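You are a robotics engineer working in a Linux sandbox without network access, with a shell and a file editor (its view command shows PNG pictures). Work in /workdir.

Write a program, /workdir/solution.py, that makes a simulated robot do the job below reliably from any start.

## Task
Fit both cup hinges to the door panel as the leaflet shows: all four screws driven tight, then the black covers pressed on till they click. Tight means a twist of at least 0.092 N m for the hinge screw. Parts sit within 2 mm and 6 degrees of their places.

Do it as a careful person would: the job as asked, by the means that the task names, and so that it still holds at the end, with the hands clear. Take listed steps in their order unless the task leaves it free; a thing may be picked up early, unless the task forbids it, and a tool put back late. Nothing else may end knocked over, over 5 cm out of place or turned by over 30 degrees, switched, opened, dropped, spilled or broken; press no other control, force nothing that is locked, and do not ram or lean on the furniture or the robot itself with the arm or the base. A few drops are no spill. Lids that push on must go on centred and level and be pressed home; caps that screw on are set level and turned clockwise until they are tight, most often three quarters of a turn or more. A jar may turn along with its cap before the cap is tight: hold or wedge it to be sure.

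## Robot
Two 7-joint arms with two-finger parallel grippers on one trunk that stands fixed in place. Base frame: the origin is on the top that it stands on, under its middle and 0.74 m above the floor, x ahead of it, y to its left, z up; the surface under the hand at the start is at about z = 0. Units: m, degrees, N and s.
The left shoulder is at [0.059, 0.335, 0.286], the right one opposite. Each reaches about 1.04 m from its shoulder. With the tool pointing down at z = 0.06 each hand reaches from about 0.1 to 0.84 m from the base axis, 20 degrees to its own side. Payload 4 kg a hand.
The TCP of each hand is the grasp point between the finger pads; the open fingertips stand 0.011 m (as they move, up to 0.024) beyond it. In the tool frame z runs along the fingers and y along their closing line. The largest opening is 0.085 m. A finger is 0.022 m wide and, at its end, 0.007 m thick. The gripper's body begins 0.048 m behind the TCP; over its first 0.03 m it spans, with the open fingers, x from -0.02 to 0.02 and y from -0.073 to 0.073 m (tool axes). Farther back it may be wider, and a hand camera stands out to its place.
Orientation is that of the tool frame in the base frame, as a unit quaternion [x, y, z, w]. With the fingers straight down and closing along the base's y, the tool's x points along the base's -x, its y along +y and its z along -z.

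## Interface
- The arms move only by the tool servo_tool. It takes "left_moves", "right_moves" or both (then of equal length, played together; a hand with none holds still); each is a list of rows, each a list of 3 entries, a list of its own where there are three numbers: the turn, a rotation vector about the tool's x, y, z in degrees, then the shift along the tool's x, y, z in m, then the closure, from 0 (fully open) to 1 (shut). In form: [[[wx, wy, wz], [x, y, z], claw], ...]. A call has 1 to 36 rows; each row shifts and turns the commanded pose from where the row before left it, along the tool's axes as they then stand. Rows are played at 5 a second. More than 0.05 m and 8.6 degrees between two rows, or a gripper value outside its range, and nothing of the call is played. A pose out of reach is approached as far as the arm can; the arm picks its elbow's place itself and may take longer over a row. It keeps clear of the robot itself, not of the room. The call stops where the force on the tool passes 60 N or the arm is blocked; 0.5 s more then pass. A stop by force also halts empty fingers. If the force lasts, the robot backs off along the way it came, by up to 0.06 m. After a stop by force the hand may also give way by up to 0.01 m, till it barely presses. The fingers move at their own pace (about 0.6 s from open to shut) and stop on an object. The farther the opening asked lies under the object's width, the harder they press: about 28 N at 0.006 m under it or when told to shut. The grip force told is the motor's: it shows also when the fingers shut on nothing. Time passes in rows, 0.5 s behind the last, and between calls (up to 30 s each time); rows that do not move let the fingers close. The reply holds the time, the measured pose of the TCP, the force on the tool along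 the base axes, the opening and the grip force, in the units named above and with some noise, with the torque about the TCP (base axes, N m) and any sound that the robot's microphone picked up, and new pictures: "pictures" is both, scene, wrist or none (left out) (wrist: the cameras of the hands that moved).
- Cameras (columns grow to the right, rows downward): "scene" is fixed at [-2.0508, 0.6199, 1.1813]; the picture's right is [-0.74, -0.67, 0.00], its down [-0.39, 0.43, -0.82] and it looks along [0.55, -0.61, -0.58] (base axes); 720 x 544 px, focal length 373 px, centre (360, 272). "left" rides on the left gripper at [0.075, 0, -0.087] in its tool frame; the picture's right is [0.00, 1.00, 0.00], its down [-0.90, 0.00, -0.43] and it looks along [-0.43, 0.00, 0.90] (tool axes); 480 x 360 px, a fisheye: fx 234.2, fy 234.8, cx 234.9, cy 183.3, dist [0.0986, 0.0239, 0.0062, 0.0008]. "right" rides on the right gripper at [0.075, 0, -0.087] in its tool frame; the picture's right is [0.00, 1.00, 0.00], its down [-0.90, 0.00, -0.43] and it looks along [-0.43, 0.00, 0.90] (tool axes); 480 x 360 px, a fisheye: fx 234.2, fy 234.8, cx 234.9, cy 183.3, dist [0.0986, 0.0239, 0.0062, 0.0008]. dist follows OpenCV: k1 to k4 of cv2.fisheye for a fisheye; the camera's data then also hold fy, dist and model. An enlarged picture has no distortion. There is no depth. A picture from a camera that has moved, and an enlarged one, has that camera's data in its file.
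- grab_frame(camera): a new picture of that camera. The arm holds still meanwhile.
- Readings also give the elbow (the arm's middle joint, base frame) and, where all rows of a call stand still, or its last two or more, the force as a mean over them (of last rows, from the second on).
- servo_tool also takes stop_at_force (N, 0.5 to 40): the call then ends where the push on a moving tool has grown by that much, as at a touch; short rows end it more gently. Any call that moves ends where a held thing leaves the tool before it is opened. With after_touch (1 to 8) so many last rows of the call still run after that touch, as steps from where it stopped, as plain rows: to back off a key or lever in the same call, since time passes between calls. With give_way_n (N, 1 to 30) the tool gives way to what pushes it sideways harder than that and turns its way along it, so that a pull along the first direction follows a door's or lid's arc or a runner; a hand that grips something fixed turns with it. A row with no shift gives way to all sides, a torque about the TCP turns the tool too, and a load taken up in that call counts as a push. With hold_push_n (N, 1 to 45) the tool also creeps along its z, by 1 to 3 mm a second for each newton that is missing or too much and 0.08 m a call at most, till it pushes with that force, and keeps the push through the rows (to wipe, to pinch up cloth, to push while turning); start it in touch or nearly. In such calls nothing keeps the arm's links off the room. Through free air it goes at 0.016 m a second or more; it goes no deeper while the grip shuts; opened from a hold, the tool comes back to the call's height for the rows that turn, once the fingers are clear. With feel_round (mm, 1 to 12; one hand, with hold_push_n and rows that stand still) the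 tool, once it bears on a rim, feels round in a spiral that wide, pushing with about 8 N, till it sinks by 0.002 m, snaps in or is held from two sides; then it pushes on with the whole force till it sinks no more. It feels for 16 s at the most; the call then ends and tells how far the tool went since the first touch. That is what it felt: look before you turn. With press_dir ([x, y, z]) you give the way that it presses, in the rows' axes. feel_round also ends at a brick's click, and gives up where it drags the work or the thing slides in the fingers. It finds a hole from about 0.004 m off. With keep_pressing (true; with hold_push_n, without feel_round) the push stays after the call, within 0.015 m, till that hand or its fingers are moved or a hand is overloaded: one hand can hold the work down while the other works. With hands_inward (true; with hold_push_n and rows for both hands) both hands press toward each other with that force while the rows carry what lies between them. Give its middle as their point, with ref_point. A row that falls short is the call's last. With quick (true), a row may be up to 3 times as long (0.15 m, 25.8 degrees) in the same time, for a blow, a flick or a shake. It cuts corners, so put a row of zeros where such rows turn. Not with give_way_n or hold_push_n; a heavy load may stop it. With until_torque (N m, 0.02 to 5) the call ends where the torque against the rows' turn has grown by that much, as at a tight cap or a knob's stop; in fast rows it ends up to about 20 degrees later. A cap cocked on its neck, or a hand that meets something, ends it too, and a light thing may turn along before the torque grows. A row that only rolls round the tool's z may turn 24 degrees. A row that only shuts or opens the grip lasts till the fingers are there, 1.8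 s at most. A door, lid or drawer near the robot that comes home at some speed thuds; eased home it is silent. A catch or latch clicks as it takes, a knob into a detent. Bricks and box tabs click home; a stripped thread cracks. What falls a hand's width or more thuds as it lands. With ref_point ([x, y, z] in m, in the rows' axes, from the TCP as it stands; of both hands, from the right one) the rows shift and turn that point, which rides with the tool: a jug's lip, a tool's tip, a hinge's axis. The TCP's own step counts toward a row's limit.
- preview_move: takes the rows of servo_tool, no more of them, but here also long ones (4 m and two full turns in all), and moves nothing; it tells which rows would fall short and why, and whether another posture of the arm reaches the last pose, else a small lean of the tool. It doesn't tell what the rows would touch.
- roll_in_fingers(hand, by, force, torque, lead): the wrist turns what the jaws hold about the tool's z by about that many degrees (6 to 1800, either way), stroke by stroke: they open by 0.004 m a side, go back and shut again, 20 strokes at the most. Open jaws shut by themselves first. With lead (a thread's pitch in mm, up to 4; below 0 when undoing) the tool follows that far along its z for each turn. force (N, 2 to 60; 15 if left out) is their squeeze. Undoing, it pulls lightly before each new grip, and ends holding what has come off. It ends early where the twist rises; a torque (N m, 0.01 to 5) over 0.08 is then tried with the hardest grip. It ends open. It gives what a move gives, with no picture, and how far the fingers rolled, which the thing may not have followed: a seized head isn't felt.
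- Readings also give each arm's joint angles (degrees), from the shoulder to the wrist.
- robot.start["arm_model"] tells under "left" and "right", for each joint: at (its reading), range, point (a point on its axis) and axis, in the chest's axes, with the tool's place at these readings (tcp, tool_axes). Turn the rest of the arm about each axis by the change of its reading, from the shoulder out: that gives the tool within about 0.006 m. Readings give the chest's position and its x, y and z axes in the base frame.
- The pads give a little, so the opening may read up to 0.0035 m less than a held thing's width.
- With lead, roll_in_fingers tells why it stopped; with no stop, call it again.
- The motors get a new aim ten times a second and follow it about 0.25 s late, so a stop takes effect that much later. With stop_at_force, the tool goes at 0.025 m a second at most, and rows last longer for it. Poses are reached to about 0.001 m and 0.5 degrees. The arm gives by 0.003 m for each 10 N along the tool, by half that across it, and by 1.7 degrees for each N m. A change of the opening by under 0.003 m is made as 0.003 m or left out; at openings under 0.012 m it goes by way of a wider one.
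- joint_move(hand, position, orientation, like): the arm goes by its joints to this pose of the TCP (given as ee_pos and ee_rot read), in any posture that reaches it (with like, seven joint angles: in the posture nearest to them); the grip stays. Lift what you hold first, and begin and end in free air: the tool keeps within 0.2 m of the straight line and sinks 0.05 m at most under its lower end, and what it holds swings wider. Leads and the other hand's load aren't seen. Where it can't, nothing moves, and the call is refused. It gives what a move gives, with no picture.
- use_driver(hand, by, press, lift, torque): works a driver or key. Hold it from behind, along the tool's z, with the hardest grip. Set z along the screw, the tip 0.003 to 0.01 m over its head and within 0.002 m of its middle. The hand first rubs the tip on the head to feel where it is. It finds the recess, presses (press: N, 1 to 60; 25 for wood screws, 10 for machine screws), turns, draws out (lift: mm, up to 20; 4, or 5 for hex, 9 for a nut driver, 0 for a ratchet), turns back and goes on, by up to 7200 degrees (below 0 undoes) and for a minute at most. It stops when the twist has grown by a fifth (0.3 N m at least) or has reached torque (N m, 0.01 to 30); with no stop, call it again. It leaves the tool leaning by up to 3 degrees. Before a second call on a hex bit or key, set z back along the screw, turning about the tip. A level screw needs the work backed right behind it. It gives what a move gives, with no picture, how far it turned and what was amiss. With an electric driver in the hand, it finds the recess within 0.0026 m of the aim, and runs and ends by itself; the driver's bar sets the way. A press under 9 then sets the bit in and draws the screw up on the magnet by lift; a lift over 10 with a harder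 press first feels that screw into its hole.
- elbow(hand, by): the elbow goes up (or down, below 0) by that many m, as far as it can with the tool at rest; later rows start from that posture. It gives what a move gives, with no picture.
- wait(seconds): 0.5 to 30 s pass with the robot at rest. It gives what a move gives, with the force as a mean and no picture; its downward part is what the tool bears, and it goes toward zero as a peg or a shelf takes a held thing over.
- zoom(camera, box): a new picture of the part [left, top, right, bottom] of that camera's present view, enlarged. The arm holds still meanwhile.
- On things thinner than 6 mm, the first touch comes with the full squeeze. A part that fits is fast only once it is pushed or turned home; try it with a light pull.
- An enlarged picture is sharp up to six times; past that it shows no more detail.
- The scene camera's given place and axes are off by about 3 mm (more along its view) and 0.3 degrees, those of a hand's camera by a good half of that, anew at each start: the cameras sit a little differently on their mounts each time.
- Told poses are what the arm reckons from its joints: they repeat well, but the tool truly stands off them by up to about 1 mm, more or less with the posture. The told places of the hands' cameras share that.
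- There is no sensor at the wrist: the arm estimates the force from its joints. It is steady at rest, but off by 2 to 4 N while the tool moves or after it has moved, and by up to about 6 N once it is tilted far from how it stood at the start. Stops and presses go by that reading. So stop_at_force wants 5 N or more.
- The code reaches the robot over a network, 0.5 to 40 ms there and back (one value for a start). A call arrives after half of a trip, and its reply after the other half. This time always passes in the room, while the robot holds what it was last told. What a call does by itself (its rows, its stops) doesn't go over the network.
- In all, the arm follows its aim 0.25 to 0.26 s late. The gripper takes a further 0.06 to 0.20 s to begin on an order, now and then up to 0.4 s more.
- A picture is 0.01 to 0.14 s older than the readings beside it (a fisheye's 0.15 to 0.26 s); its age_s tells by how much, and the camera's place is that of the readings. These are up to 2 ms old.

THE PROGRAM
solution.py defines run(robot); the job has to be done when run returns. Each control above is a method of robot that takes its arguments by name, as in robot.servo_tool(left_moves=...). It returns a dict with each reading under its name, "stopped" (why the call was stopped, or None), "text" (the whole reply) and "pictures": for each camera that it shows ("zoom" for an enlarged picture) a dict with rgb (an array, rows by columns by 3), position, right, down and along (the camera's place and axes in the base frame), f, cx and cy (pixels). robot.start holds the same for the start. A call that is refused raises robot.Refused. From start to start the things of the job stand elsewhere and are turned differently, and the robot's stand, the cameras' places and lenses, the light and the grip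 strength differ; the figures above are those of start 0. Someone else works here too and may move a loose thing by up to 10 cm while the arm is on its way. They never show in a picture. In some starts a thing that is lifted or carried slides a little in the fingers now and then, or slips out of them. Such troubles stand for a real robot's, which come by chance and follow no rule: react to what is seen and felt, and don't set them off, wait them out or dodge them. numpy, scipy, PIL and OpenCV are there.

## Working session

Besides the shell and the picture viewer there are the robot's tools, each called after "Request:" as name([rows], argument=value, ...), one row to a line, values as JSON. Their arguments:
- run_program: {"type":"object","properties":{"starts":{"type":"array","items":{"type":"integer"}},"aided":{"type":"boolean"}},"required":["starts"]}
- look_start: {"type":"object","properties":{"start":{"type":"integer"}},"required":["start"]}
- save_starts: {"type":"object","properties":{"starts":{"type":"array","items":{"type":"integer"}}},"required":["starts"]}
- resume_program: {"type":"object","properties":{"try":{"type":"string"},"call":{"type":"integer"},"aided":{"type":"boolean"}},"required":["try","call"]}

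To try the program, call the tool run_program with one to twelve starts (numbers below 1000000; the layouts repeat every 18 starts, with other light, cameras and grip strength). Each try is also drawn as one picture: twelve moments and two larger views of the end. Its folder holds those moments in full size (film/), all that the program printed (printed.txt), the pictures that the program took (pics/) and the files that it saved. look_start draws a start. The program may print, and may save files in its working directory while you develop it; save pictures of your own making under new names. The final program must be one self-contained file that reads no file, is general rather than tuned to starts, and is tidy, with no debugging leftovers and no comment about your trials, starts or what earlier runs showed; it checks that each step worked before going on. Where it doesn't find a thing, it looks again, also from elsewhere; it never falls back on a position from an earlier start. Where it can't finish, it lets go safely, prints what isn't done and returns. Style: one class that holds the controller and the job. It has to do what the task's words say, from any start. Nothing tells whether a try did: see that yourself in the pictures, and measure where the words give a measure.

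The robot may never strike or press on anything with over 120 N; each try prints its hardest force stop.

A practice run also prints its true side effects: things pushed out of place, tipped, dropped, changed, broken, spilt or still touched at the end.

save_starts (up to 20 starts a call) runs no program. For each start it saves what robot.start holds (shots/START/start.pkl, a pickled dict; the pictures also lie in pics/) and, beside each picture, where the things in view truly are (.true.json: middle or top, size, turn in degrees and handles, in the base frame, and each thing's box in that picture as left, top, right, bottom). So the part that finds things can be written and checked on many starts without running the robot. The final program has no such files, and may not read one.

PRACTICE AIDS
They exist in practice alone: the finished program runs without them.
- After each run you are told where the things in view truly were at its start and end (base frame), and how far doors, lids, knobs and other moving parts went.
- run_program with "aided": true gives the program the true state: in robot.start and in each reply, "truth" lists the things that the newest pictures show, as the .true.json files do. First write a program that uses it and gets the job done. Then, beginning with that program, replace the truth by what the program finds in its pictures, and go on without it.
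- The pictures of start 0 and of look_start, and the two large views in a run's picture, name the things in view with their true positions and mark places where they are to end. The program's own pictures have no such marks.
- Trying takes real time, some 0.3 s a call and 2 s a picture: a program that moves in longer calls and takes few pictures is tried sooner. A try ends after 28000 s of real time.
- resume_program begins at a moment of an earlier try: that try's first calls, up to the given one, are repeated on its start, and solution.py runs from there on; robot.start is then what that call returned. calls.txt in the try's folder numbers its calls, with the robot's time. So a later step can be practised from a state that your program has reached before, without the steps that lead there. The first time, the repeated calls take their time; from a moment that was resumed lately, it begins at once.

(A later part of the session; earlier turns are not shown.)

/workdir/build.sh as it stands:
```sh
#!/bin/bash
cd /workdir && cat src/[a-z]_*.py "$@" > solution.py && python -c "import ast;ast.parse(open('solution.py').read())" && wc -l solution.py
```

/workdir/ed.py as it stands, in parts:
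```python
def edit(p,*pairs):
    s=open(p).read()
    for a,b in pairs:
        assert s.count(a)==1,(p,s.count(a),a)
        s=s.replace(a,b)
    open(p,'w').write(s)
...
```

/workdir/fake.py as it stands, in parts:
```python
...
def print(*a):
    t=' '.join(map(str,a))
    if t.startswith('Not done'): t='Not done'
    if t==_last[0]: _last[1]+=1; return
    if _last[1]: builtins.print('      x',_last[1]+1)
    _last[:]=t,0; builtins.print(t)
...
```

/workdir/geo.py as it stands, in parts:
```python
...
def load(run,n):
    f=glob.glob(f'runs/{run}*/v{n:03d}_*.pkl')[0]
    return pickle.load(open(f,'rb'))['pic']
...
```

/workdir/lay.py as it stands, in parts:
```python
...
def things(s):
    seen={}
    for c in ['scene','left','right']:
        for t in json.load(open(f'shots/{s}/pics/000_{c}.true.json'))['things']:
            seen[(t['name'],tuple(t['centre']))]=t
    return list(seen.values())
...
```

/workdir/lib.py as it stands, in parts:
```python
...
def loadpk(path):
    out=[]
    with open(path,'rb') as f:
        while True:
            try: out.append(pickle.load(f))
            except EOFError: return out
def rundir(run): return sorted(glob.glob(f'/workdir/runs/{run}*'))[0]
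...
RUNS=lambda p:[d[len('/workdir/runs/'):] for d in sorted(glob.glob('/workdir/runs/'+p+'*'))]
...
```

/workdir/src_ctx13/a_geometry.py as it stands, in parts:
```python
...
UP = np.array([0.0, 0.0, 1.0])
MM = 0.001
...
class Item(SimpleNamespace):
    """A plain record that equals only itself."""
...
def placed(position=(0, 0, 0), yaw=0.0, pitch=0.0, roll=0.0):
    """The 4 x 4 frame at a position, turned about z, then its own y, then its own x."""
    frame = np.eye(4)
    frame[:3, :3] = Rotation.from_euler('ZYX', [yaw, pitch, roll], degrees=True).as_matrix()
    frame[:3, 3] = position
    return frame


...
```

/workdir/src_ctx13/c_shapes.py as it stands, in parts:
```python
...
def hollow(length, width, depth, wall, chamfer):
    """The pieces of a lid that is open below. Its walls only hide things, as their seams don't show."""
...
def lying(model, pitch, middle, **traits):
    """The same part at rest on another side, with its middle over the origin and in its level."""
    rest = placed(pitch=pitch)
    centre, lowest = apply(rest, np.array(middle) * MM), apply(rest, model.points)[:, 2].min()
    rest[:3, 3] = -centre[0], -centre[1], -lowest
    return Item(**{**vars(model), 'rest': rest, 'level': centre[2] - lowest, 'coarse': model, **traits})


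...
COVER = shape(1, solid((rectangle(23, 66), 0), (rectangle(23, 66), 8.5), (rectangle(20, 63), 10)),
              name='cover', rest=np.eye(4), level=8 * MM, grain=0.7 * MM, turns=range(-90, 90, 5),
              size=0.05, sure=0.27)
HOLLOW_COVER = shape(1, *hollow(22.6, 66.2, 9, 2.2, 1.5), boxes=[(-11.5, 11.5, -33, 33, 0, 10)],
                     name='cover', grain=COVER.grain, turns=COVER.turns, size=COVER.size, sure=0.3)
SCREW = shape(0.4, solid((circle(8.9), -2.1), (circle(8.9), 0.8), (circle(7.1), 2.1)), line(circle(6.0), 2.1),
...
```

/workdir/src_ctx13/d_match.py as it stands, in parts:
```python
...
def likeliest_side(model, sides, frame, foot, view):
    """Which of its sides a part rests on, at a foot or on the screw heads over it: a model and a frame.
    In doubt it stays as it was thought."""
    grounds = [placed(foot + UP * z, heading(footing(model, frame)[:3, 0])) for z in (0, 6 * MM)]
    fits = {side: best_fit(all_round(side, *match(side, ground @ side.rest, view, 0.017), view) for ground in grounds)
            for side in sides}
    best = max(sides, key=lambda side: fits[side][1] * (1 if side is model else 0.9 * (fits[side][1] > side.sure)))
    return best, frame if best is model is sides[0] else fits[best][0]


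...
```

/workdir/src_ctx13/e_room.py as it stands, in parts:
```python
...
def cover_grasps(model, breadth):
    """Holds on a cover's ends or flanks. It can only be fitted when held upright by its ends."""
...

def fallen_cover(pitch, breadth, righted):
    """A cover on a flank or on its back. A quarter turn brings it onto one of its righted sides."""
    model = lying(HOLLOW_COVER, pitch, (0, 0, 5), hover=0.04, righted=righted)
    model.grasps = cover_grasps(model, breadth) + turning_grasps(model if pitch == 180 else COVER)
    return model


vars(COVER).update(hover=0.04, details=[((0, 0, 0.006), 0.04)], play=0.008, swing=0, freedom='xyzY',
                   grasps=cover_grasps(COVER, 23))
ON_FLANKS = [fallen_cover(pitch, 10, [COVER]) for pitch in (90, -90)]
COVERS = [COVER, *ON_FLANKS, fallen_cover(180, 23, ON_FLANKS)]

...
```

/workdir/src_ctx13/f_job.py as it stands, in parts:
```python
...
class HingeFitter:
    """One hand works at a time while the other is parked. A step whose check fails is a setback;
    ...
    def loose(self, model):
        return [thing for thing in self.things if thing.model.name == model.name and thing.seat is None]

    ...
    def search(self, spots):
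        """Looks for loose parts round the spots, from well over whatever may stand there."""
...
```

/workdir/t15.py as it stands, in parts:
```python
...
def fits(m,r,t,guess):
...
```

View /workdir/pics/m1.png

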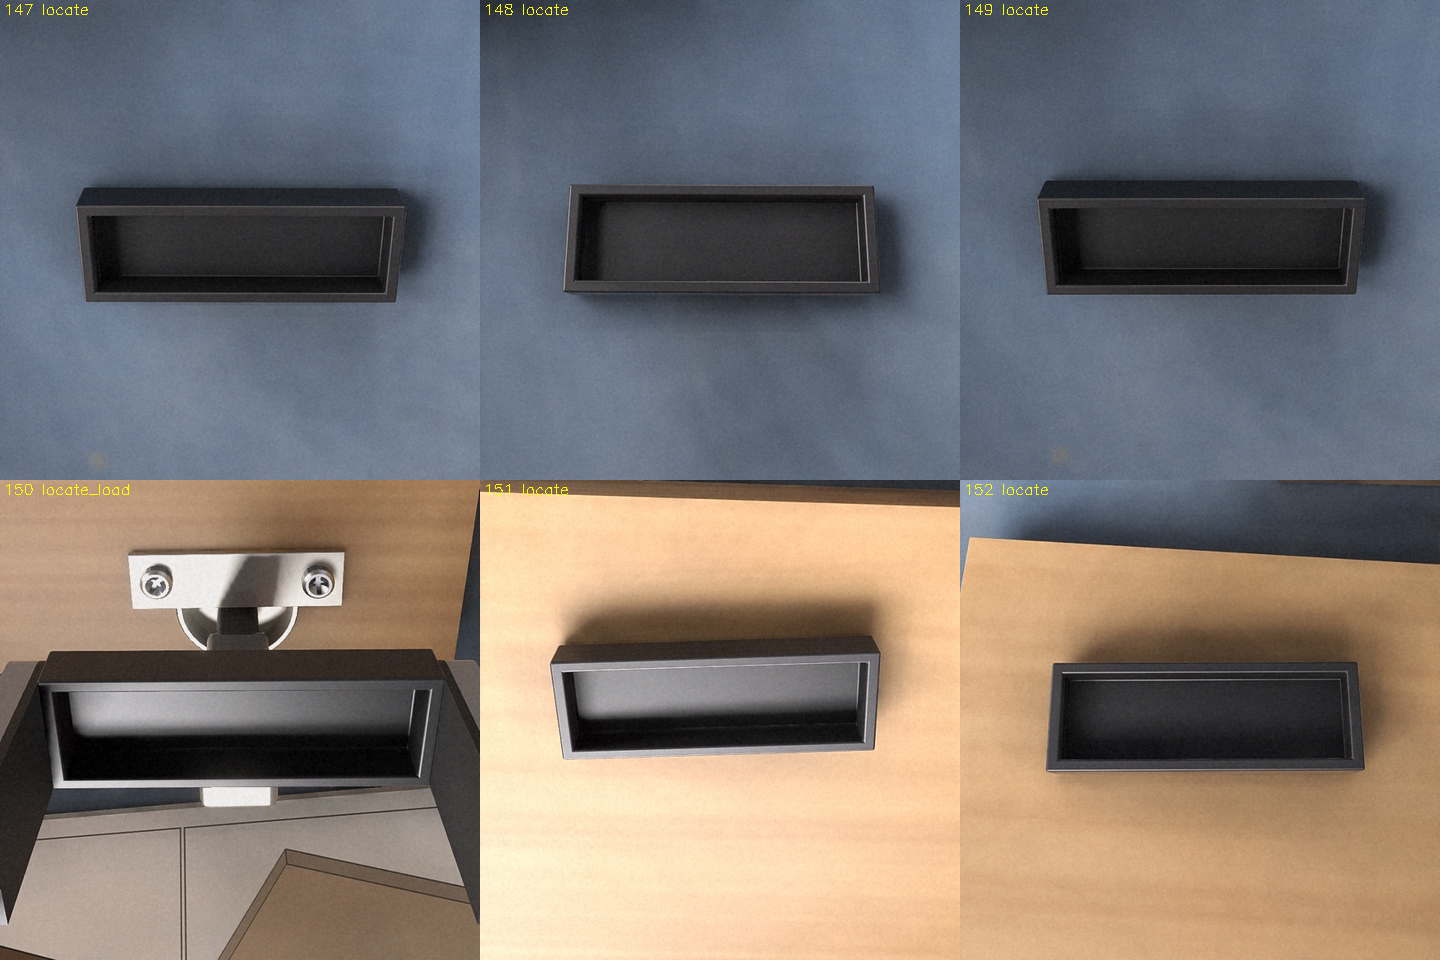

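```bash
cd /workdir && python - <<'EOF'
from ed import *
edit('src/d_match.py',('''    best = max(sides, key=lambda side: fits[side][1] * (1 if side is model else 0.9 * (fits[side][1] > side.sure)))
''','''    best = max(sides, key=lambda side: fits[side][1] * side.favour
               * (1 if side is model else 0.87 * (fits[side][1] > 1.3 * side.sure)))
'''))
edit('src/c_shapes.py',("size=COVER.size, sure=0.3)","size=COVER.size, sure=COVER.sure)"))
edit('src/e_room.py',('''def fallen_cover(pitch, breadth, righted):
    """A cover on a flank or on its back. A quarter turn brings it onto one of its righted sides."""
    model = lying(HOLLOW_COVER, pitch, (0, 0, 5), hover=0.04, righted=righted)
''','''def fallen_cover(pitch, breadth, righted, favour):
    """A cover on a flank or on its back. A quarter turn brings it onto one of its righted sides.
    The favour makes up for the faint edges in its hollow."""
    model = lying(HOLLOW_COVER, pitch, (0, 0, 5), hover=0.04, righted=righted, favour=favour)
'''),("                   grasps=cover_grasps(COVER, 23))","                   favour=1, grasps=cover_grasps(COVER, 23))"),
("fallen_cover(pitch, 10, [COVER])","fallen_cover(pitch, 10, [COVER], 1)"),("fallen_cover(180, 23, ON_FLANKS)","fallen_cover(180, 23, ON_FLANKS, 1.2)"))
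EOF
python - <<'EOF'
import pickle,numpy as np,glob,re
O=pickle.load(open('/workdir/t54.pk','rb'))
def dec(s,cur):
    s=np.array(s).max(1); return int(np.argmax([v*f*(1 if k==cur else .87*(v>.351)) for k,(v,f) in enumerate(zip(s,(1,1,1,1.2)))]))
print('old negs',np.bincount([dec(o[3],0) for o in O]),'revert from U',np.bincount([dec(o[3],3) for o in O]))
from lib import *
for run in RUNS('050'):
    F=loadpk(rundir(run)+'/fits.pk'); by={}
    for f in F:
        if f['model'].startswith('COVER') and f['ctx'][-1]=='locate': by.setdefault(f['n'],[]).append(f['score'])
    print(run[-3:],[(n,dec(np.reshape(s[:8],(4,2)),0),round(max(s[6:8])/max(s[:2]),2).item()) for n,s in by.items()])
EOF
```

```text
old negs [214   1] revert from U [167   0   0  48]
172 [(81, 0, 0.68), (137, 0, 0.69), (141, 0, 0.71)]
173 [(110, 0, 0.64), (114, 0, 0.49), (115, 0, 0.67)]
174 [(136, 0, 0.66), (140, 0, 0.76), (147, 3, 1.21), (148, 0, 0.78), (149, 3, 1.04), (151, 3, 1.62), (152, 3, 1.12), (153, 1, 0.86), (154, 0, 0.73)]
175 [(116, 0, 0.62), (120, 0, 0.56), (121, 0, 0.78)]
176 [(119, 0, 0.69), (123, 0, 0.67)]
177 [(117, 0, 0.52), (118, 0, 0.71), (122, 0, 0.47), (123, 0, 0.76)]
178 [(112, 0, 0.63), (116, 0, 0.44), (117, 0, 0.68)]
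179 [(119, 0, 0.69), (123, 0, 0.74)]
180 [(114, 0, 0.72), (118, 0, 0.71)]
181 [(112, 0, 0.53), (113, 0, 0.73), (117, 0, 0.56), (118, 0, 0.75)]
182 [(129, 0, 0.68), (133, 0, 0.51), (134, 0, 0.78)]
183 [(121, 0, 0.67), (125, 0, 0.52), (126, 0, 0.66), (133, 0, 0.6)]
```

```bash
cd /workdir && L=runs/050_start174/log.txt; n=$(grep -n "screw slipped" $L | head -1 | cut -d: -f1); tail -n +$n $L | grep -E "TROUBLE|set_down|shut to|FALSE|shove|choose|> take|look_at|search|thing SCREW.*0\.[1-9]" | head -42 | cut -c1-165; echo; L=runs/050_start172/log.txt; n=$(grep -n "did not get hold" $L | head -1 | cut -d: -f1); tail -n +$((n-40)) $L | grep -E "TROUBLE|set_down|shut to|FALSE|shove|choose|feel|view" | head -24 | cut -c1-150
```

```text
 578.3 c344  !! TROUBLE in travel : the screw slipped out of the fingers
 578.3 c344  >>> search r
 578.3 c344  >>>> look_at r
 578.3 c344     choose 94 finite 94 -> ('right', np.float64(0.13), ['(172.1 77.8 309.0|-90 8)']) 0.2s
 582.0 c353      thing SCREW (398.0 220.5 4.4|0.0 79.0 0.0) 0.05 ? 
 582.0 c353      thing SCREW (207.0 -150.5 4.4|0.0 79.0 0.0) 0.04 ? 
 582.0 c353      thing SCREW (414.8 130.3 32.9|-0.6 0.0 0.0) 1.0  fitted
 582.0 c353      thing SCREW (209.5 -130.5 4.4|0.0 79.0 0.0) 0.05 ? 
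 582.0 c353      thing SCREW (228.9 -130.8 14.4|0.0 79.0 0.0) 0.04 ? 
 582.0 c353      thing SCREW (383.1 -150.3 14.4|0.0 79.0 0.0) 0.07 ? 
 582.0 c353      thing SCREW (177.5 28.2 4.4|0.0 79.0 0.0) 0.36  
 582.0 c353  >>> look_at r
 582.0 c353     choose 229 finite 229 -> ('right', np.float64(0.58), ['(218.8 27.3 53.5|0 17)']) 0.1s
 590.3 c357     choose 0 finite 0 -> None 0.0s
 590.3 c357     choose 0 finite 0 -> None 0.0s
 590.3 c357  >>> shove r 
 590.3 c357     choose 0 finite 0 -> None 0.0s
 590.3 c357  !! TROUBLE in fetch : no way to take the screw was found
 590.3 c357  >>> look_at r
 590.3 c357     choose 231 finite 231 -> ('right', np.float64(0.24), ['(212.7 9.4 53.5|-30 17)']) 0.0s
 599.5 c360     choose 0 finite 0 -> None 0.0s
 599.5 c360     choose 0 finite 0 -> None 0.0s
 599.5 c360  >>> shove r 
 599.5 c360     choose 4 finite 4 -> ('right', np.float64(6.22), ['(163.5 33.9 55.2|0 0)']) 0.2s
 618.5 c368     shut to 0.0181 (164.0 34.1 24.5|0 -0)
 624.1 c371  >>> look_at r
 624.1 c371     choose 204 finite 204 -> ('right', np.float64(0.74), ['(178.5 51.0 62.2|30 5)']) 0.0s
 626.4 c374     choose 0 finite 0 -> None 0.0s
 626.4 c374     choose 4997 finite 4997 -> ('right', np.float64(1.73), ['(146.9 34.7 55.3|-101 -0)', '(292.2 160.3 73.4|-30 -0)']) 0.6s
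 626.4 c374  >>> take r 
 664.6 c394     shut to 0.0089 (146.4 34.9 24.6|-100 -0)
 666.3 c395  >>> set_down r
 666.3 c395     choose 1 finite 1 -> ('right', np.float64(1.34), ['(291.9 160.5 72.7|-30 -0)']) 0.2s
 681.1 c404  >>> look_at r
 681.1 c404     choose 263 finite 263 -> ('right', np.float64(0.52), ['(310.1 128.4 80.4|-60 5)']) 0.1s
 683.8 c407     choose 14 finite 14 -> ('right', np.float64(1.24), ['(312.1 149.6 69.8|-29 62)', '(402.4 205.7 74.7|-1 -17)']) 0.8s
 683.8 c407  >>> take r 
 696.3 c415     shut to 0.0089 (311.8 148.4 39.9|-31 62)
 698.0 c416     choose 4 finite 4 -> ('right', np.float64(0.59), ['(388.7 156.9 74.6|-31 -17)']) 0.2s
 717.4 c434     choose 24 finite 24 -> ('left', np.float64(1.7), ['(431.5 282.2 295.0|-180 0)', '(425.9 -32.5 266.9|29 0)']) 1.7s
 717.4 c434  >>> take r 
 749.4 c447     shut to 0.0424 (432.0 281.9 204.8|-179 -0)

 349.0 c203     view 57 [('panel', 386, 63, 9, -84.0, 0), ('hinge', 474, -13, 44, -84.0, 3), ('hinge', 455, 156, 44, -84.0, 3), ('screw', 293, -193, 3
 349.0 c203     choose 249 finite 249 -> ('left', np.float64(1.73), ['(292.0 -150.9 57.0|90 17)']) 1.1s
 372.4 c212     view 58 [('panel', 386, 63, 9, -84.0, 0), ('hinge', 474, -13, 44, -84.0, 3), ('hinge', 455, 156, 44, -84.0, 3), ('screw', 293, -193, 3
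 376.0 c213     choose 0 finite 0 -> None 0.0s
 376.0 c213     choose 168 finite 168 -> ('left', np.float64(5.82), ['(292.4 -193.2 57.2|-26 -20)', '(342.0 -32.1 75.3|60 -20)']) 0.6s
 388.6 c219     view 59 [('panel', 386, 63, 9, -84.0, 0), ('hinge', 474, -13, 44, -84.0, 3), ('hinge', 455, 156, 44, -84.0, 3), ('screw', 293, -193, 3
 393.9 c221     feel False (292.4 -194.3 28.5|-26 -20) F [0.0, 1.7, 0.6] load None
 399.8 c226     shut to 0.0045 (292.1 -196.2 33.0|-25 -21)
 403.0 c228  !! TROUBLE in take : the fingers did not get hold of the screw
 403.0 c228     choose 0 finite 0 -> None 0.0s
 403.0 c228     choose 199 finite 199 -> ('left', np.float64(6.19), ['(292.9 -194.0 57.2|155 20)', '(331.8 57.3 75.3|-120 20)']) 0.5s
 416.5 c233     view 60 [('panel', 386, 63, 9, -84.0, 0), ('hinge', 474, -13, 44, -84.0, 3), ('hinge', 455, 156, 44, -84.0, 3), ('screw', 295, -191, 3
 420.4 c235     feel False (294.1 -191.7 29.2|160 20) F [-0.4, 1.3, 1.1] load None
 434.1 c247     shut to 0.0 (293.5 -194.3 32.0|160 20)
 437.4 c249  !! TROUBLE in take : the fingers did not get hold of the screw
 437.4 c249     choose 166 finite 166 -> ('right', np.float64(2.27), ['(143.6 108.2 62.5|-60 5)']) 0.5s
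 463.6 c260     view 61 [('panel', 386, 63, 9, -84.0, 0), ('hinge', 474, -13, 44, -84.0, 3), ('hinge', 455, 156, 44, -84.0, 3), ('screw', 304, -190, 3
 463.6 c260     choose 0 finite 0 -> None 0.0s
 463.6 c260     choose 4661 finite 4661 -> ('right', np.float64(1.2), ['(125.1 138.0 55.3|-48 0)', '(326.5 143.2 73.4|150 0)']) 1.1s
 478.6 c264     view 62 [('panel', 386, 63, 9, -84.0, 0), ('hinge', 474, -13, 44, -84.0, 3), ('hinge', 455, 156, 44, -84.0, 3), ('screw', 304, -190, 3
 483.5 c266     feel False (125.2 137.4 27.1|-50 -0) F [-0.2, 1.8, -0.9] load None
 488.4 c270     shut to 0.0087 (125.1 137.6 24.9|-50 0)
 490.1 c271  >>> set_down r
 490.1 c271     choose 1 finite 1 -> ('right', np.float64(1.07), ['(326.4 143.2 73.0|150 0)']) 0.1s
```

```bash
cd /workdir; cat > dev/flank.py <<'EOF'


_rests0, _setdown0, _n = HingeFitter.rests, HingeFitter.set_down, [0]
def _rests(self, model, cost=0):
    if _n[0] >= 2: return _rests0(self, model, cost)
    if model not in ON_FLANKS: return []
    if _n[0] == 1: return _rests0(self, model, cost)
    return [Item(model=model, frame=placed(p, yaw) @ model.rest, cost=cost, way=[UP * model.hover, UP * 2 * MM])
            for p in ((0.3, -0.17, 0), (0.38, -0.17, 0)) for yaw in range(0, 360, 30)]
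def _setdown(self, goals):
    thing = self.load.thing
    _setdown0(self, goals)
    if thing.model in ON_FLANKS and _n[0] < 2:
        _n[0] += 1
        for shift in ((0.06, 0.05), (-0.07, 0.1), (0, -0.09)):
            self.search([thing.frame[:2, 3] + shift])
        for other in self.loose(COVER): self.things.remove(other)
        self.missed_at.append(thing.frame[:2, 3] + (0.03, -0.02))
HingeFitter.rests, HingeFitter.set_down = _rests, _setdown
EOF
./build.sh dev/log.py dev/resume.py dev/flank.py
```

```text
2042 solution.py
```

Request:
resume_program(try="045_start161", call=661, aided=true)

```text
start 161: the program ran to its end; ended at 1586 s after 292 calls; force stops 0; side effects: none; picture: runs/051_start161/film.png
truly, at the start (base frame, m): laminated door panel middle [0.355, 0.065, 0.009], turned -90.0 degrees; cup hinge middle [0.344, -0.209, 0.038], turned -94.0 degrees; cup hinge middle [0.409, -0.146, 0.038], turned 61.0 degrees; hinge screw middle [0.142, 0.149, 0.003], turned -104.0 degrees; hinge screw middle [0.218, -0.085, 0.003], turned -170.0 degrees; hinge screw middle [0.232, 0.191, 0.003], turned -26.0 degrees; hinge screw middle [0.171, -0.096, 0.003], turned 145.0 degrees; hinge cover middle [0.289, -0.15, 0.005], turned -1.0 degrees; hinge cover middle [0.096, -0.109, 0.005], turned -109.0 degrees; electric cross screwdriver middle [0.43, 0.282, 0.159], turned 0.0 degrees; way bar (green end pushed in: it drives in; red: o middle [0.43, 0.277, 0.108], slid to 0.005 (shut -0.005, open 0.005); door hinges leaflet middle [0.606, 0.122, 0.133], turned -91.0 degrees; electric cross screwdriver shaft middle [0.43, 0.283, 0.055], turned to -0.0 degrees (shut 0.0, open 360.0); tool block middle [0.43, 0.283, 0.035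], turned 0.0 degrees; plywood drawer bottom middle [0.472, -0.37, 0.084], turned -90.0 degrees; short divider middle [0.367, -0.37, 0.032], turned -90.0 degrees
truly, at the end (base frame, m): laminated door panel middle [0.354, 0.064, 0.009], turned -90.0 degrees; cup hinge middle [0.432, 0.149, 0.044], turned -89.0 degrees; cup hinge middle [0.431, -0.021, 0.044], turned -91.0 degrees; hinge cover middle [0.422, -0.021, 0.023], turned -91.0 degrees; hinge cover middle [0.298, -0.027, 0.029], turned -180.0 degrees; oak drawer front middle [0.239, -0.615, 0.031], turned -90.0 degrees; left drawer side middle [0.381, -0.78, 0.031], turned -92.0 degrees; short divider middle [0.295, -0.37, 0.032], turned -90.0 degrees; short divider middle [0.331, -0.37, 0.032], turned -90.0 degrees; short divider middle [0.367, -0.37, 0.032], turned -90.0 degrees; plywood drawer bottom middle [0.472, -0.37, 0.084], turned -90.0 degrees; electric cross screwdriver middle [0.43, 0.281, 0.159], turned 0.0 degrees; long divider middle [0.403, -0.37, 0.032], turned -90.0 degrees; cross screwdriver middle [0.35, 0.363, 0.015], turned 0.0 degrees; divider rack middle [0.385, -0.37, 0.013], turned -90.0 degrees; long divider middle [0.439, -0.37, 0.032], turned -90.0 degrees
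truly, parts that move: way bar (green end pushed in: it drives in; red: o slides from -5 (shut) to 5 (open) mm: 5 at the start, 5 to 5 on the way, 5 at the end; electric cross screwdriver shaft turns from 0 (shut) to 360 (open) degrees: -0 at the start, -7777.9 to -0 on the way, -7777.9 at the end
Trying to press the cover on the left hinge: no way to take the cover was found.
Trying to press the cover on the left hinge: no way to take the cover was found.
Trying to press the cover on the left hinge: no way to take the cover was found.
Trying to press the cover on the left hinge: no way to take the cover was found.
Trying to press the cover on the left hinge: no way to take the cover was found.
Trying to press the cover on the left hinge: no way to take the cover was found.
Trying to press the cover on the left hinge: no way to take the cover was found.
Trying to press the cover on the left hinge: no way to take the cover was found.
Trying to press the cover on the left hinge: no way to take the cover was found.
Trying to press the cover on the left hinge: no way to take the cover was found.
Trying to press the cover on the left hinge: no way to take the cover was found.
Trying to press the cover on the left hinge: no way to take the cover was found.
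Trying to press the cover on the left hinge: no way to take the cover was found.
Trying to press the cover on the left hinge: no way to take the cover was found.
Trying to press the cover on the left hinge: no way to take the cover was found.
Not done: press the cover on the left hinge.
sim 1585.8 real 476 calls [290, 118]
```

```bash
cd /workdir && ls && cat dev/flank.py && grep -nE "side |TROUBLE|set_down|choose|thing COVER" runs/051_start161/log.txt | cut -c1-220 | head -100
```

```text
build.sh
cov.py
coverviews.pk
dbg1.py
dbg2.py
dbg3.py
dbg4.py
dbg5.py
dbg6.py
dev
dump.py
ed.py
fake.py
fk.sh
geo.py
kin.py
kin_data.pkl
lay.py
lg.sh
lib.py
lp.py
mk_tiles.py
mkres.py
mont.py
old
pics
pk.py
pokes.py
pokes2.py
res.py
runs
screwfits.pk
shots
show.py
solution.py
src
src_ctx10
src_ctx11
src_ctx12
src_ctx13
src_ctx7
src_ctx8
src_ctx9
st1.py
st2.py
st3.py
start0
sv.py
t1.py
t10.py
t11.py
t11a.py
t11b.py
t11c.py
t11d.py
t12.py
t13.py
t14.py
t15.py
t16.py
t17.py
t18.py
t19.py
t2.py
t20.py
t21.py
t22.py
t23.py
t24.py
t25.py
t26.py
t27.py
t28.py
t29.py
t3.py
t30.py
t31.py
t32.py
t33.py
t34.py
t35.py
t36.py
t37.py
t38.py
t39.py
t4.py
t40.py
t41.py
t42.py
t43.py
t44.py
t45.pk
t45.py
t46.py
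t47.py
t48.py
t49.pk
t49.py
t5.py
t50.py
t51.py
t52.py
t53.py
t54.pk
t54.py
t6.py
t7.py
t8.py
t9.py
t_kin.py
tr.py
vw.py


_rests0, _setdown0, _n = HingeFitter.rests, HingeFitter.set_down, [0]
def _rests(self, model, cost=0):
    if _n[0] >= 2: return _rests0(self, model, cost)
    if model not in ON_FLANKS: return []
    if _n[0] == 1: return _rests0(self, model, cost)
    return [Item(model=model, frame=placed(p, yaw) @ model.rest, cost=cost, way=[UP * model.hover, UP * 2 * MM])
            for p in ((0.3, -0.17, 0), (0.38, -0.17, 0)) for yaw in range(0, 360, 30)]
def _setdown(self, goals):
    thing = self.load.thing
    _setdown0(self, goals)
    if thing.model in ON_FLANKS and _n[0] < 2:
        _n[0] += 1
        for shift in ((0.06, 0.05), (-0.07, 0.1), (0, -0.09)):
            self.search([thing.frame[:2, 3] + shift])
        for other in self.loose(COVER): self.things.remove(other)
        self.missed_at.append(thing.frame[:2, 3] + (0.03, -0.02))
HingeFitter.rests, HingeFitter.set_down = _rests, _setdown
11:1123.2 c6       choose 86 finite 86 -> ('left', np.float64(3.51), ['(319.9 42.7 313.8|90 8)']) 0.0s
19:1127.8 c14       thing COVER (421.0 -21.1 18.0|0.6 0.0 0.0) 0.3  fitted
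24:1127.8 c14       thing COVER (323.4 -15.8 18.0|-7.3 0.0 0.0) 0.46  
29:1127.8 c14      choose 8 finite 8 -> ('left', np.float64(3.84), ['(323.4 -15.8 77.5|-7 0)', '(409.0 149.0 112.5|-0 0)']) 0.6s
42:1135.4 c17      side COVER -> COVER3
45:1135.4 c17      choose 0 finite 0 -> None 0.0s
46:1135.4 c17      choose 24 finite 24 -> ('left', np.float64(1.91), ['(314.1 -15.6 80.1|-7 -35)', '(314.4 -161.7 60.9|30 55)']) 0.3s
59:1144.6 c22      side COVER3 -> COVER3
64:1157.5 c27   >>> set_down l
66:1157.5 c27      choose 1 finite 1 -> ('left', np.float64(0.98), ['(314.6 -161.6 60.8|30 55)']) 0.1s
77:1181.4 c40      choose 90 finite 90 -> ('left', np.float64(1.09), ['(364.2 9.0 293.9|90 20)']) 0.4s
85:1186.4 c49       thing COVER (421.0 -21.1 18.0|0.6 0.0 0.0) 0.3  fitted
90:1186.4 c49       thing COVER2 (304.3 -167.5 11.3|30.0 -90.0 0.0) 1.0  
99:1186.4 c49      choose 85 finite 85 -> ('left', np.float64(0.3), ['(297.0 -67.4 313.8|0 8)']) 0.1s
107:1193.1 c57       thing COVER (421.0 -21.1 18.0|0.6 0.0 0.0) 0.3  fitted
112:1193.1 c57       thing COVER2 (304.3 -167.5 11.3|30.0 -90.0 0.0) 1.0  
121:1193.1 c57      choose 69 finite 69 -> ('left', np.float64(0.71), ['(304.2 -194.8 313.8|90 8)']) 0.0s
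129:1199.8 c65       thing COVER (421.0 -21.1 18.0|0.6 0.0 0.0) 0.3  fitted
134:1199.8 c65       thing COVER2 (304.3 -167.5 11.3|30.0 -90.0 0.0) 1.0  
144:1199.8 c65      choose 84 finite 84 -> ('left', np.float64(0.44), ['(334.2 -124.8 313.8|90 8)']) 0.0s
152:1204.2 c73       thing COVER (421.0 -21.1 18.0|0.6 0.0 0.0) 0.3  fitted
164:1204.2 c73       thing COVER (514.6 -55.7 0.0|-1.4 0.0 0.0) 0.3  
166:1204.2 c73      choose 0 finite 0 -> None 0.0s
167:1204.2 c73   !! TROUBLE in fetch : no way to take the cover was found
171:1204.2 c73      choose 116 finite 116 -> ('left', np.float64(1.89), ['(486.5 -55.8 98.1|-180 5)']) 0.1s
183:1211.1 c76      side COVER -> COVER2
186:1214.6 c77      choose 0 finite 0 -> None 0.0s
187:1214.6 c77      choose 240 finite 240 -> ('left', np.float64(10.03), ['(508.3 -36.9 82.4|-1 -19)', '(306.3 139.6 80.4|120 -45)']) 0.6s
200:1224.4 c82      side COVER2 -> COVER
203:1224.4 c82      choose 0 finite 0 -> None 0.0s
204:1224.4 c82   !! TROUBLE in fetch : no way to take the cover was found
208:1224.4 c82      choose 115 finite 115 -> ('left', np.float64(1.39), ['(488.7 -37.1 104.1|-180 5)']) 0.1s
220:1235.4 c87      side COVER -> COVER2
222:1235.4 c87      choose 0 finite 0 -> None 0.0s
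223:1235.4 c87      choose 240 finite 240 -> ('left', np.float64(11.58), ['(507.2 -36.9 76.5|-1 -18)', '(306.3 139.6 80.4|120 -45)']) 0.6s
236:1247.7 c92      side COVER2 -> COVER
239:1247.7 c92      choose 0 finite 0 -> None 0.0s
240:1247.7 c92   !! TROUBLE in fetch : no way to take the cover was found
249:1263.6 c98      choose 92 finite 92 -> ('left', np.float64(2.25), ['(495.7 -16.2 98.1|-180 5)']) 0.3s
261:1272.2 c102     side COVER -> COVER
267:1278.5 c103     choose 65 finite 65 -> ('left', np.float64(0.6), ['(523.7 46.6 313.8|90 8)']) 0.1s
275:1283.4 c112      thing COVER (421.0 -21.1 18.0|0.6 0.0 0.0) 0.3  fitted
280:1283.4 c112      thing COVER (446.5 -42.8 18.0|0.2 0.0 0.0) 0.19  
282:1288.4 c113     choose 0 finite 0 -> None 0.0s
283:1288.4 c113  !! TROUBLE in fetch : no way to take the cover was found
287:1288.4 c113     choose 253 finite 253 -> ('left', np.float64(0.62), ['(406.0 -66.3 78.2|-150 17)']) 0.1s
299:1294.5 c117     side COVER -> COVER
301:1294.5 c117     choose 0 finite 0 -> None 0.0s
302:1294.5 c117  !! TROUBLE in fetch : no way to take the cover was found
306:1294.5 c117     choose 252 finite 252 -> ('left', np.float64(0.26), ['(396.5 -50.9 78.2|-180 17)']) 0.0s
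318:1299.7 c120     side COVER -> COVER
320:1299.7 c120     choose 0 finite 0 -> None 0.0s
321:1299.7 c120  !! TROUBLE in fetch : no way to take the cover was found
325:1299.7 c120     choose 254 finite 254 -> ('left', np.float64(0.76), ['(385.8 -51.4 67.2|-180 29)']) 0.0s
337:1306.0 c125     side COVER -> COVER
343:1312.7 c126     choose 75 finite 75 -> ('left', np.float64(1.27), ['(316.6 -51.4 293.9|-180 20)']) 0.1s
351:1315.6 c134      thing COVER (421.0 -21.1 18.0|0.6 0.0 0.0) 0.3  fitted
356:1315.6 c134      thing COVER (513.5 -53.0 0.0|-1.0 0.0 0.0) 0.26  
359:1315.6 c134     choose 0 finite 0 -> None 0.0s
360:1315.6 c134  !! TROUBLE in fetch : no way to take the cover was found
369:1329.7 c138     choose 112 finite 112 -> ('left', np.float64(2.34), ['(485.4 -53.1 98.1|-180 5)']) 0.2s
381:1338.5 c142     side COVER -> COVER
387:1345.4 c143     choose 69 finite 69 -> ('left', np.float64(1.04), ['(513.4 9.7 313.8|90 8)']) 0.1s
395:1350.3 c152      thing COVER (421.0 -21.1 18.0|0.6 0.0 0.0) 0.3  fitted
400:1350.3 c152      thing COVER (445.8 -20.6 18.0|-0.0 0.0 0.0) 0.17  
403:1355.0 c153     choose 0 finite 0 -> None 0.0s
404:1355.0 c153  !! TROUBLE in fetch : no way to take the cover was found
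408:1355.0 c153     choose 251 finite 251 -> ('left', np.float64(1.48), ['(469.1 20.1 108.2|60 17)']) 0.1s
420:1358.5 c156     side COVER -> COVER
423:1363.5 c157     choose 0 finite 0 -> None 0.0s
424:1363.5 c157  !! TROUBLE in fetch : no way to take the cover was found
428:1363.5 c157     choose 251 finite 251 -> ('left', np.float64(1.04), ['(466.8 19.3 78.2|60 17)']) 0.2s
440:1366.7 c161     side COVER -> COVER
446:1373.1 c162     choose 75 finite 75 -> ('left', np.float64(0.92), ['(380.9 -21.4 313.8|-180 8)']) 0.0s
454:1378.6 c171      thing COVER (421.0 -21.1 18.0|0.6 0.0 0.0) 0.3  fitted
459:1378.6 c171      thing COVER (298.4 -171.7 -0.0|29.7 0.0 0.0) 0.25  
462:1378.6 c171     choose 8 finite 8 -> ('left', np.float64(4.16), ['(298.4 -171.7 59.5|30 0)', '(409.0 149.0 112.5|-0 0)']) 0.3s
475:1387.1 c174     side COVER -> COVER2
478:1387.1 c174     choose 0 finite 0 -> None 0.0s
479:1387.1 c174     choose 4208 finite 4208 -> ('left', np.float64(8.57), ['(299.3 -171.3 66.5|120 0)', '(298.0 -26.0 84.5|0 0)']) 0.6s
492:1400.1 c180     side COVER2 -> COVER2
497:1411.7 c185  >>> set_down l
499:1411.7 c185     choose 1 finite 1 -> ('left', np.float64(9.4), ['(298.3 -26.0 84.6|0 0)']) 0.1s
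509:1431.3 c195     choose 87 finite 87 -> ('left', np.float64(1.17), ['(231.5 18.9 293.9|-180 20)']) 0.1s
517:1439.1 c204      thing COVER (421.0 -21.1 18.0|0.6 0.0 0.0) 0.3  fitted
522:1439.1 c204      thing COVER2 (298.0 -31.0 29.3|-90.0 -90.0 0.0) 1.0  
529:1439.1 c204     choose 92 finite 92 -> ('left', np.float64(0.59), ['(165.3 68.9 313.8|-180 8)']) 0.0s
537:1444.6 c212      thing COVER (421.0 -21.1 18.0|0.6 0.0 0.0) 0.3  fitted
542:1444.6 c212      thing COVER2 (298.0 -31.0 29.3|-90.0 -90.0 0.0) 1.0  
550:1444.6 c212     choose 93 finite 93 -> ('left', np.float64(0.86), ['(235.3 -121.1 363.8|-180 8)']) 0.0s
558:1450.3 c220      thing COVER (421.0 -21.1 18.0|0.6 0.0 0.0) 0.3  fitted
563:1450.3 c220      thing COVER2 (298.0 -31.0 29.3|-90.0 -90.0 0.0) 1.0  
572:1450.3 c220     choose 85 finite 85 -> ('left', np.float64(3.31), ['(201.5 -51.1 293.9|-180 20)']) 0.1s
580:1455.1 c228      thing COVER (421.0 -21.1 18.0|0.6 0.0 0.0) 0.3  fitted
591:1455.1 c228      thing COVER (489.2 10.6 0.0|1.2 0.0 0.0) 0.26  
592:1455.1 c228     choose 4 finite 4 -> ('left', np.float64(4.78), ['(489.2 10.6 59.5|1 0)', '(409.0 149.0 112.5|-0 0)']) 0.5s
605:1464.5 c231     side COVER -> COVER
613:1473.6 c233     choose 72 finite 72 -> ('left', np.float64(0.71), ['(426.5 10.5 313.8|-180 8)']) 0.2s
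621:1479.6 c241      thing COVER (421.0 -21.1 18.0|0.6 0.0 0.0) 0.3  fitted
632:1479.6 c241      thing COVER (443.0 16.2 18.0|0.5 0.0 0.0) 0.12 ? 
```

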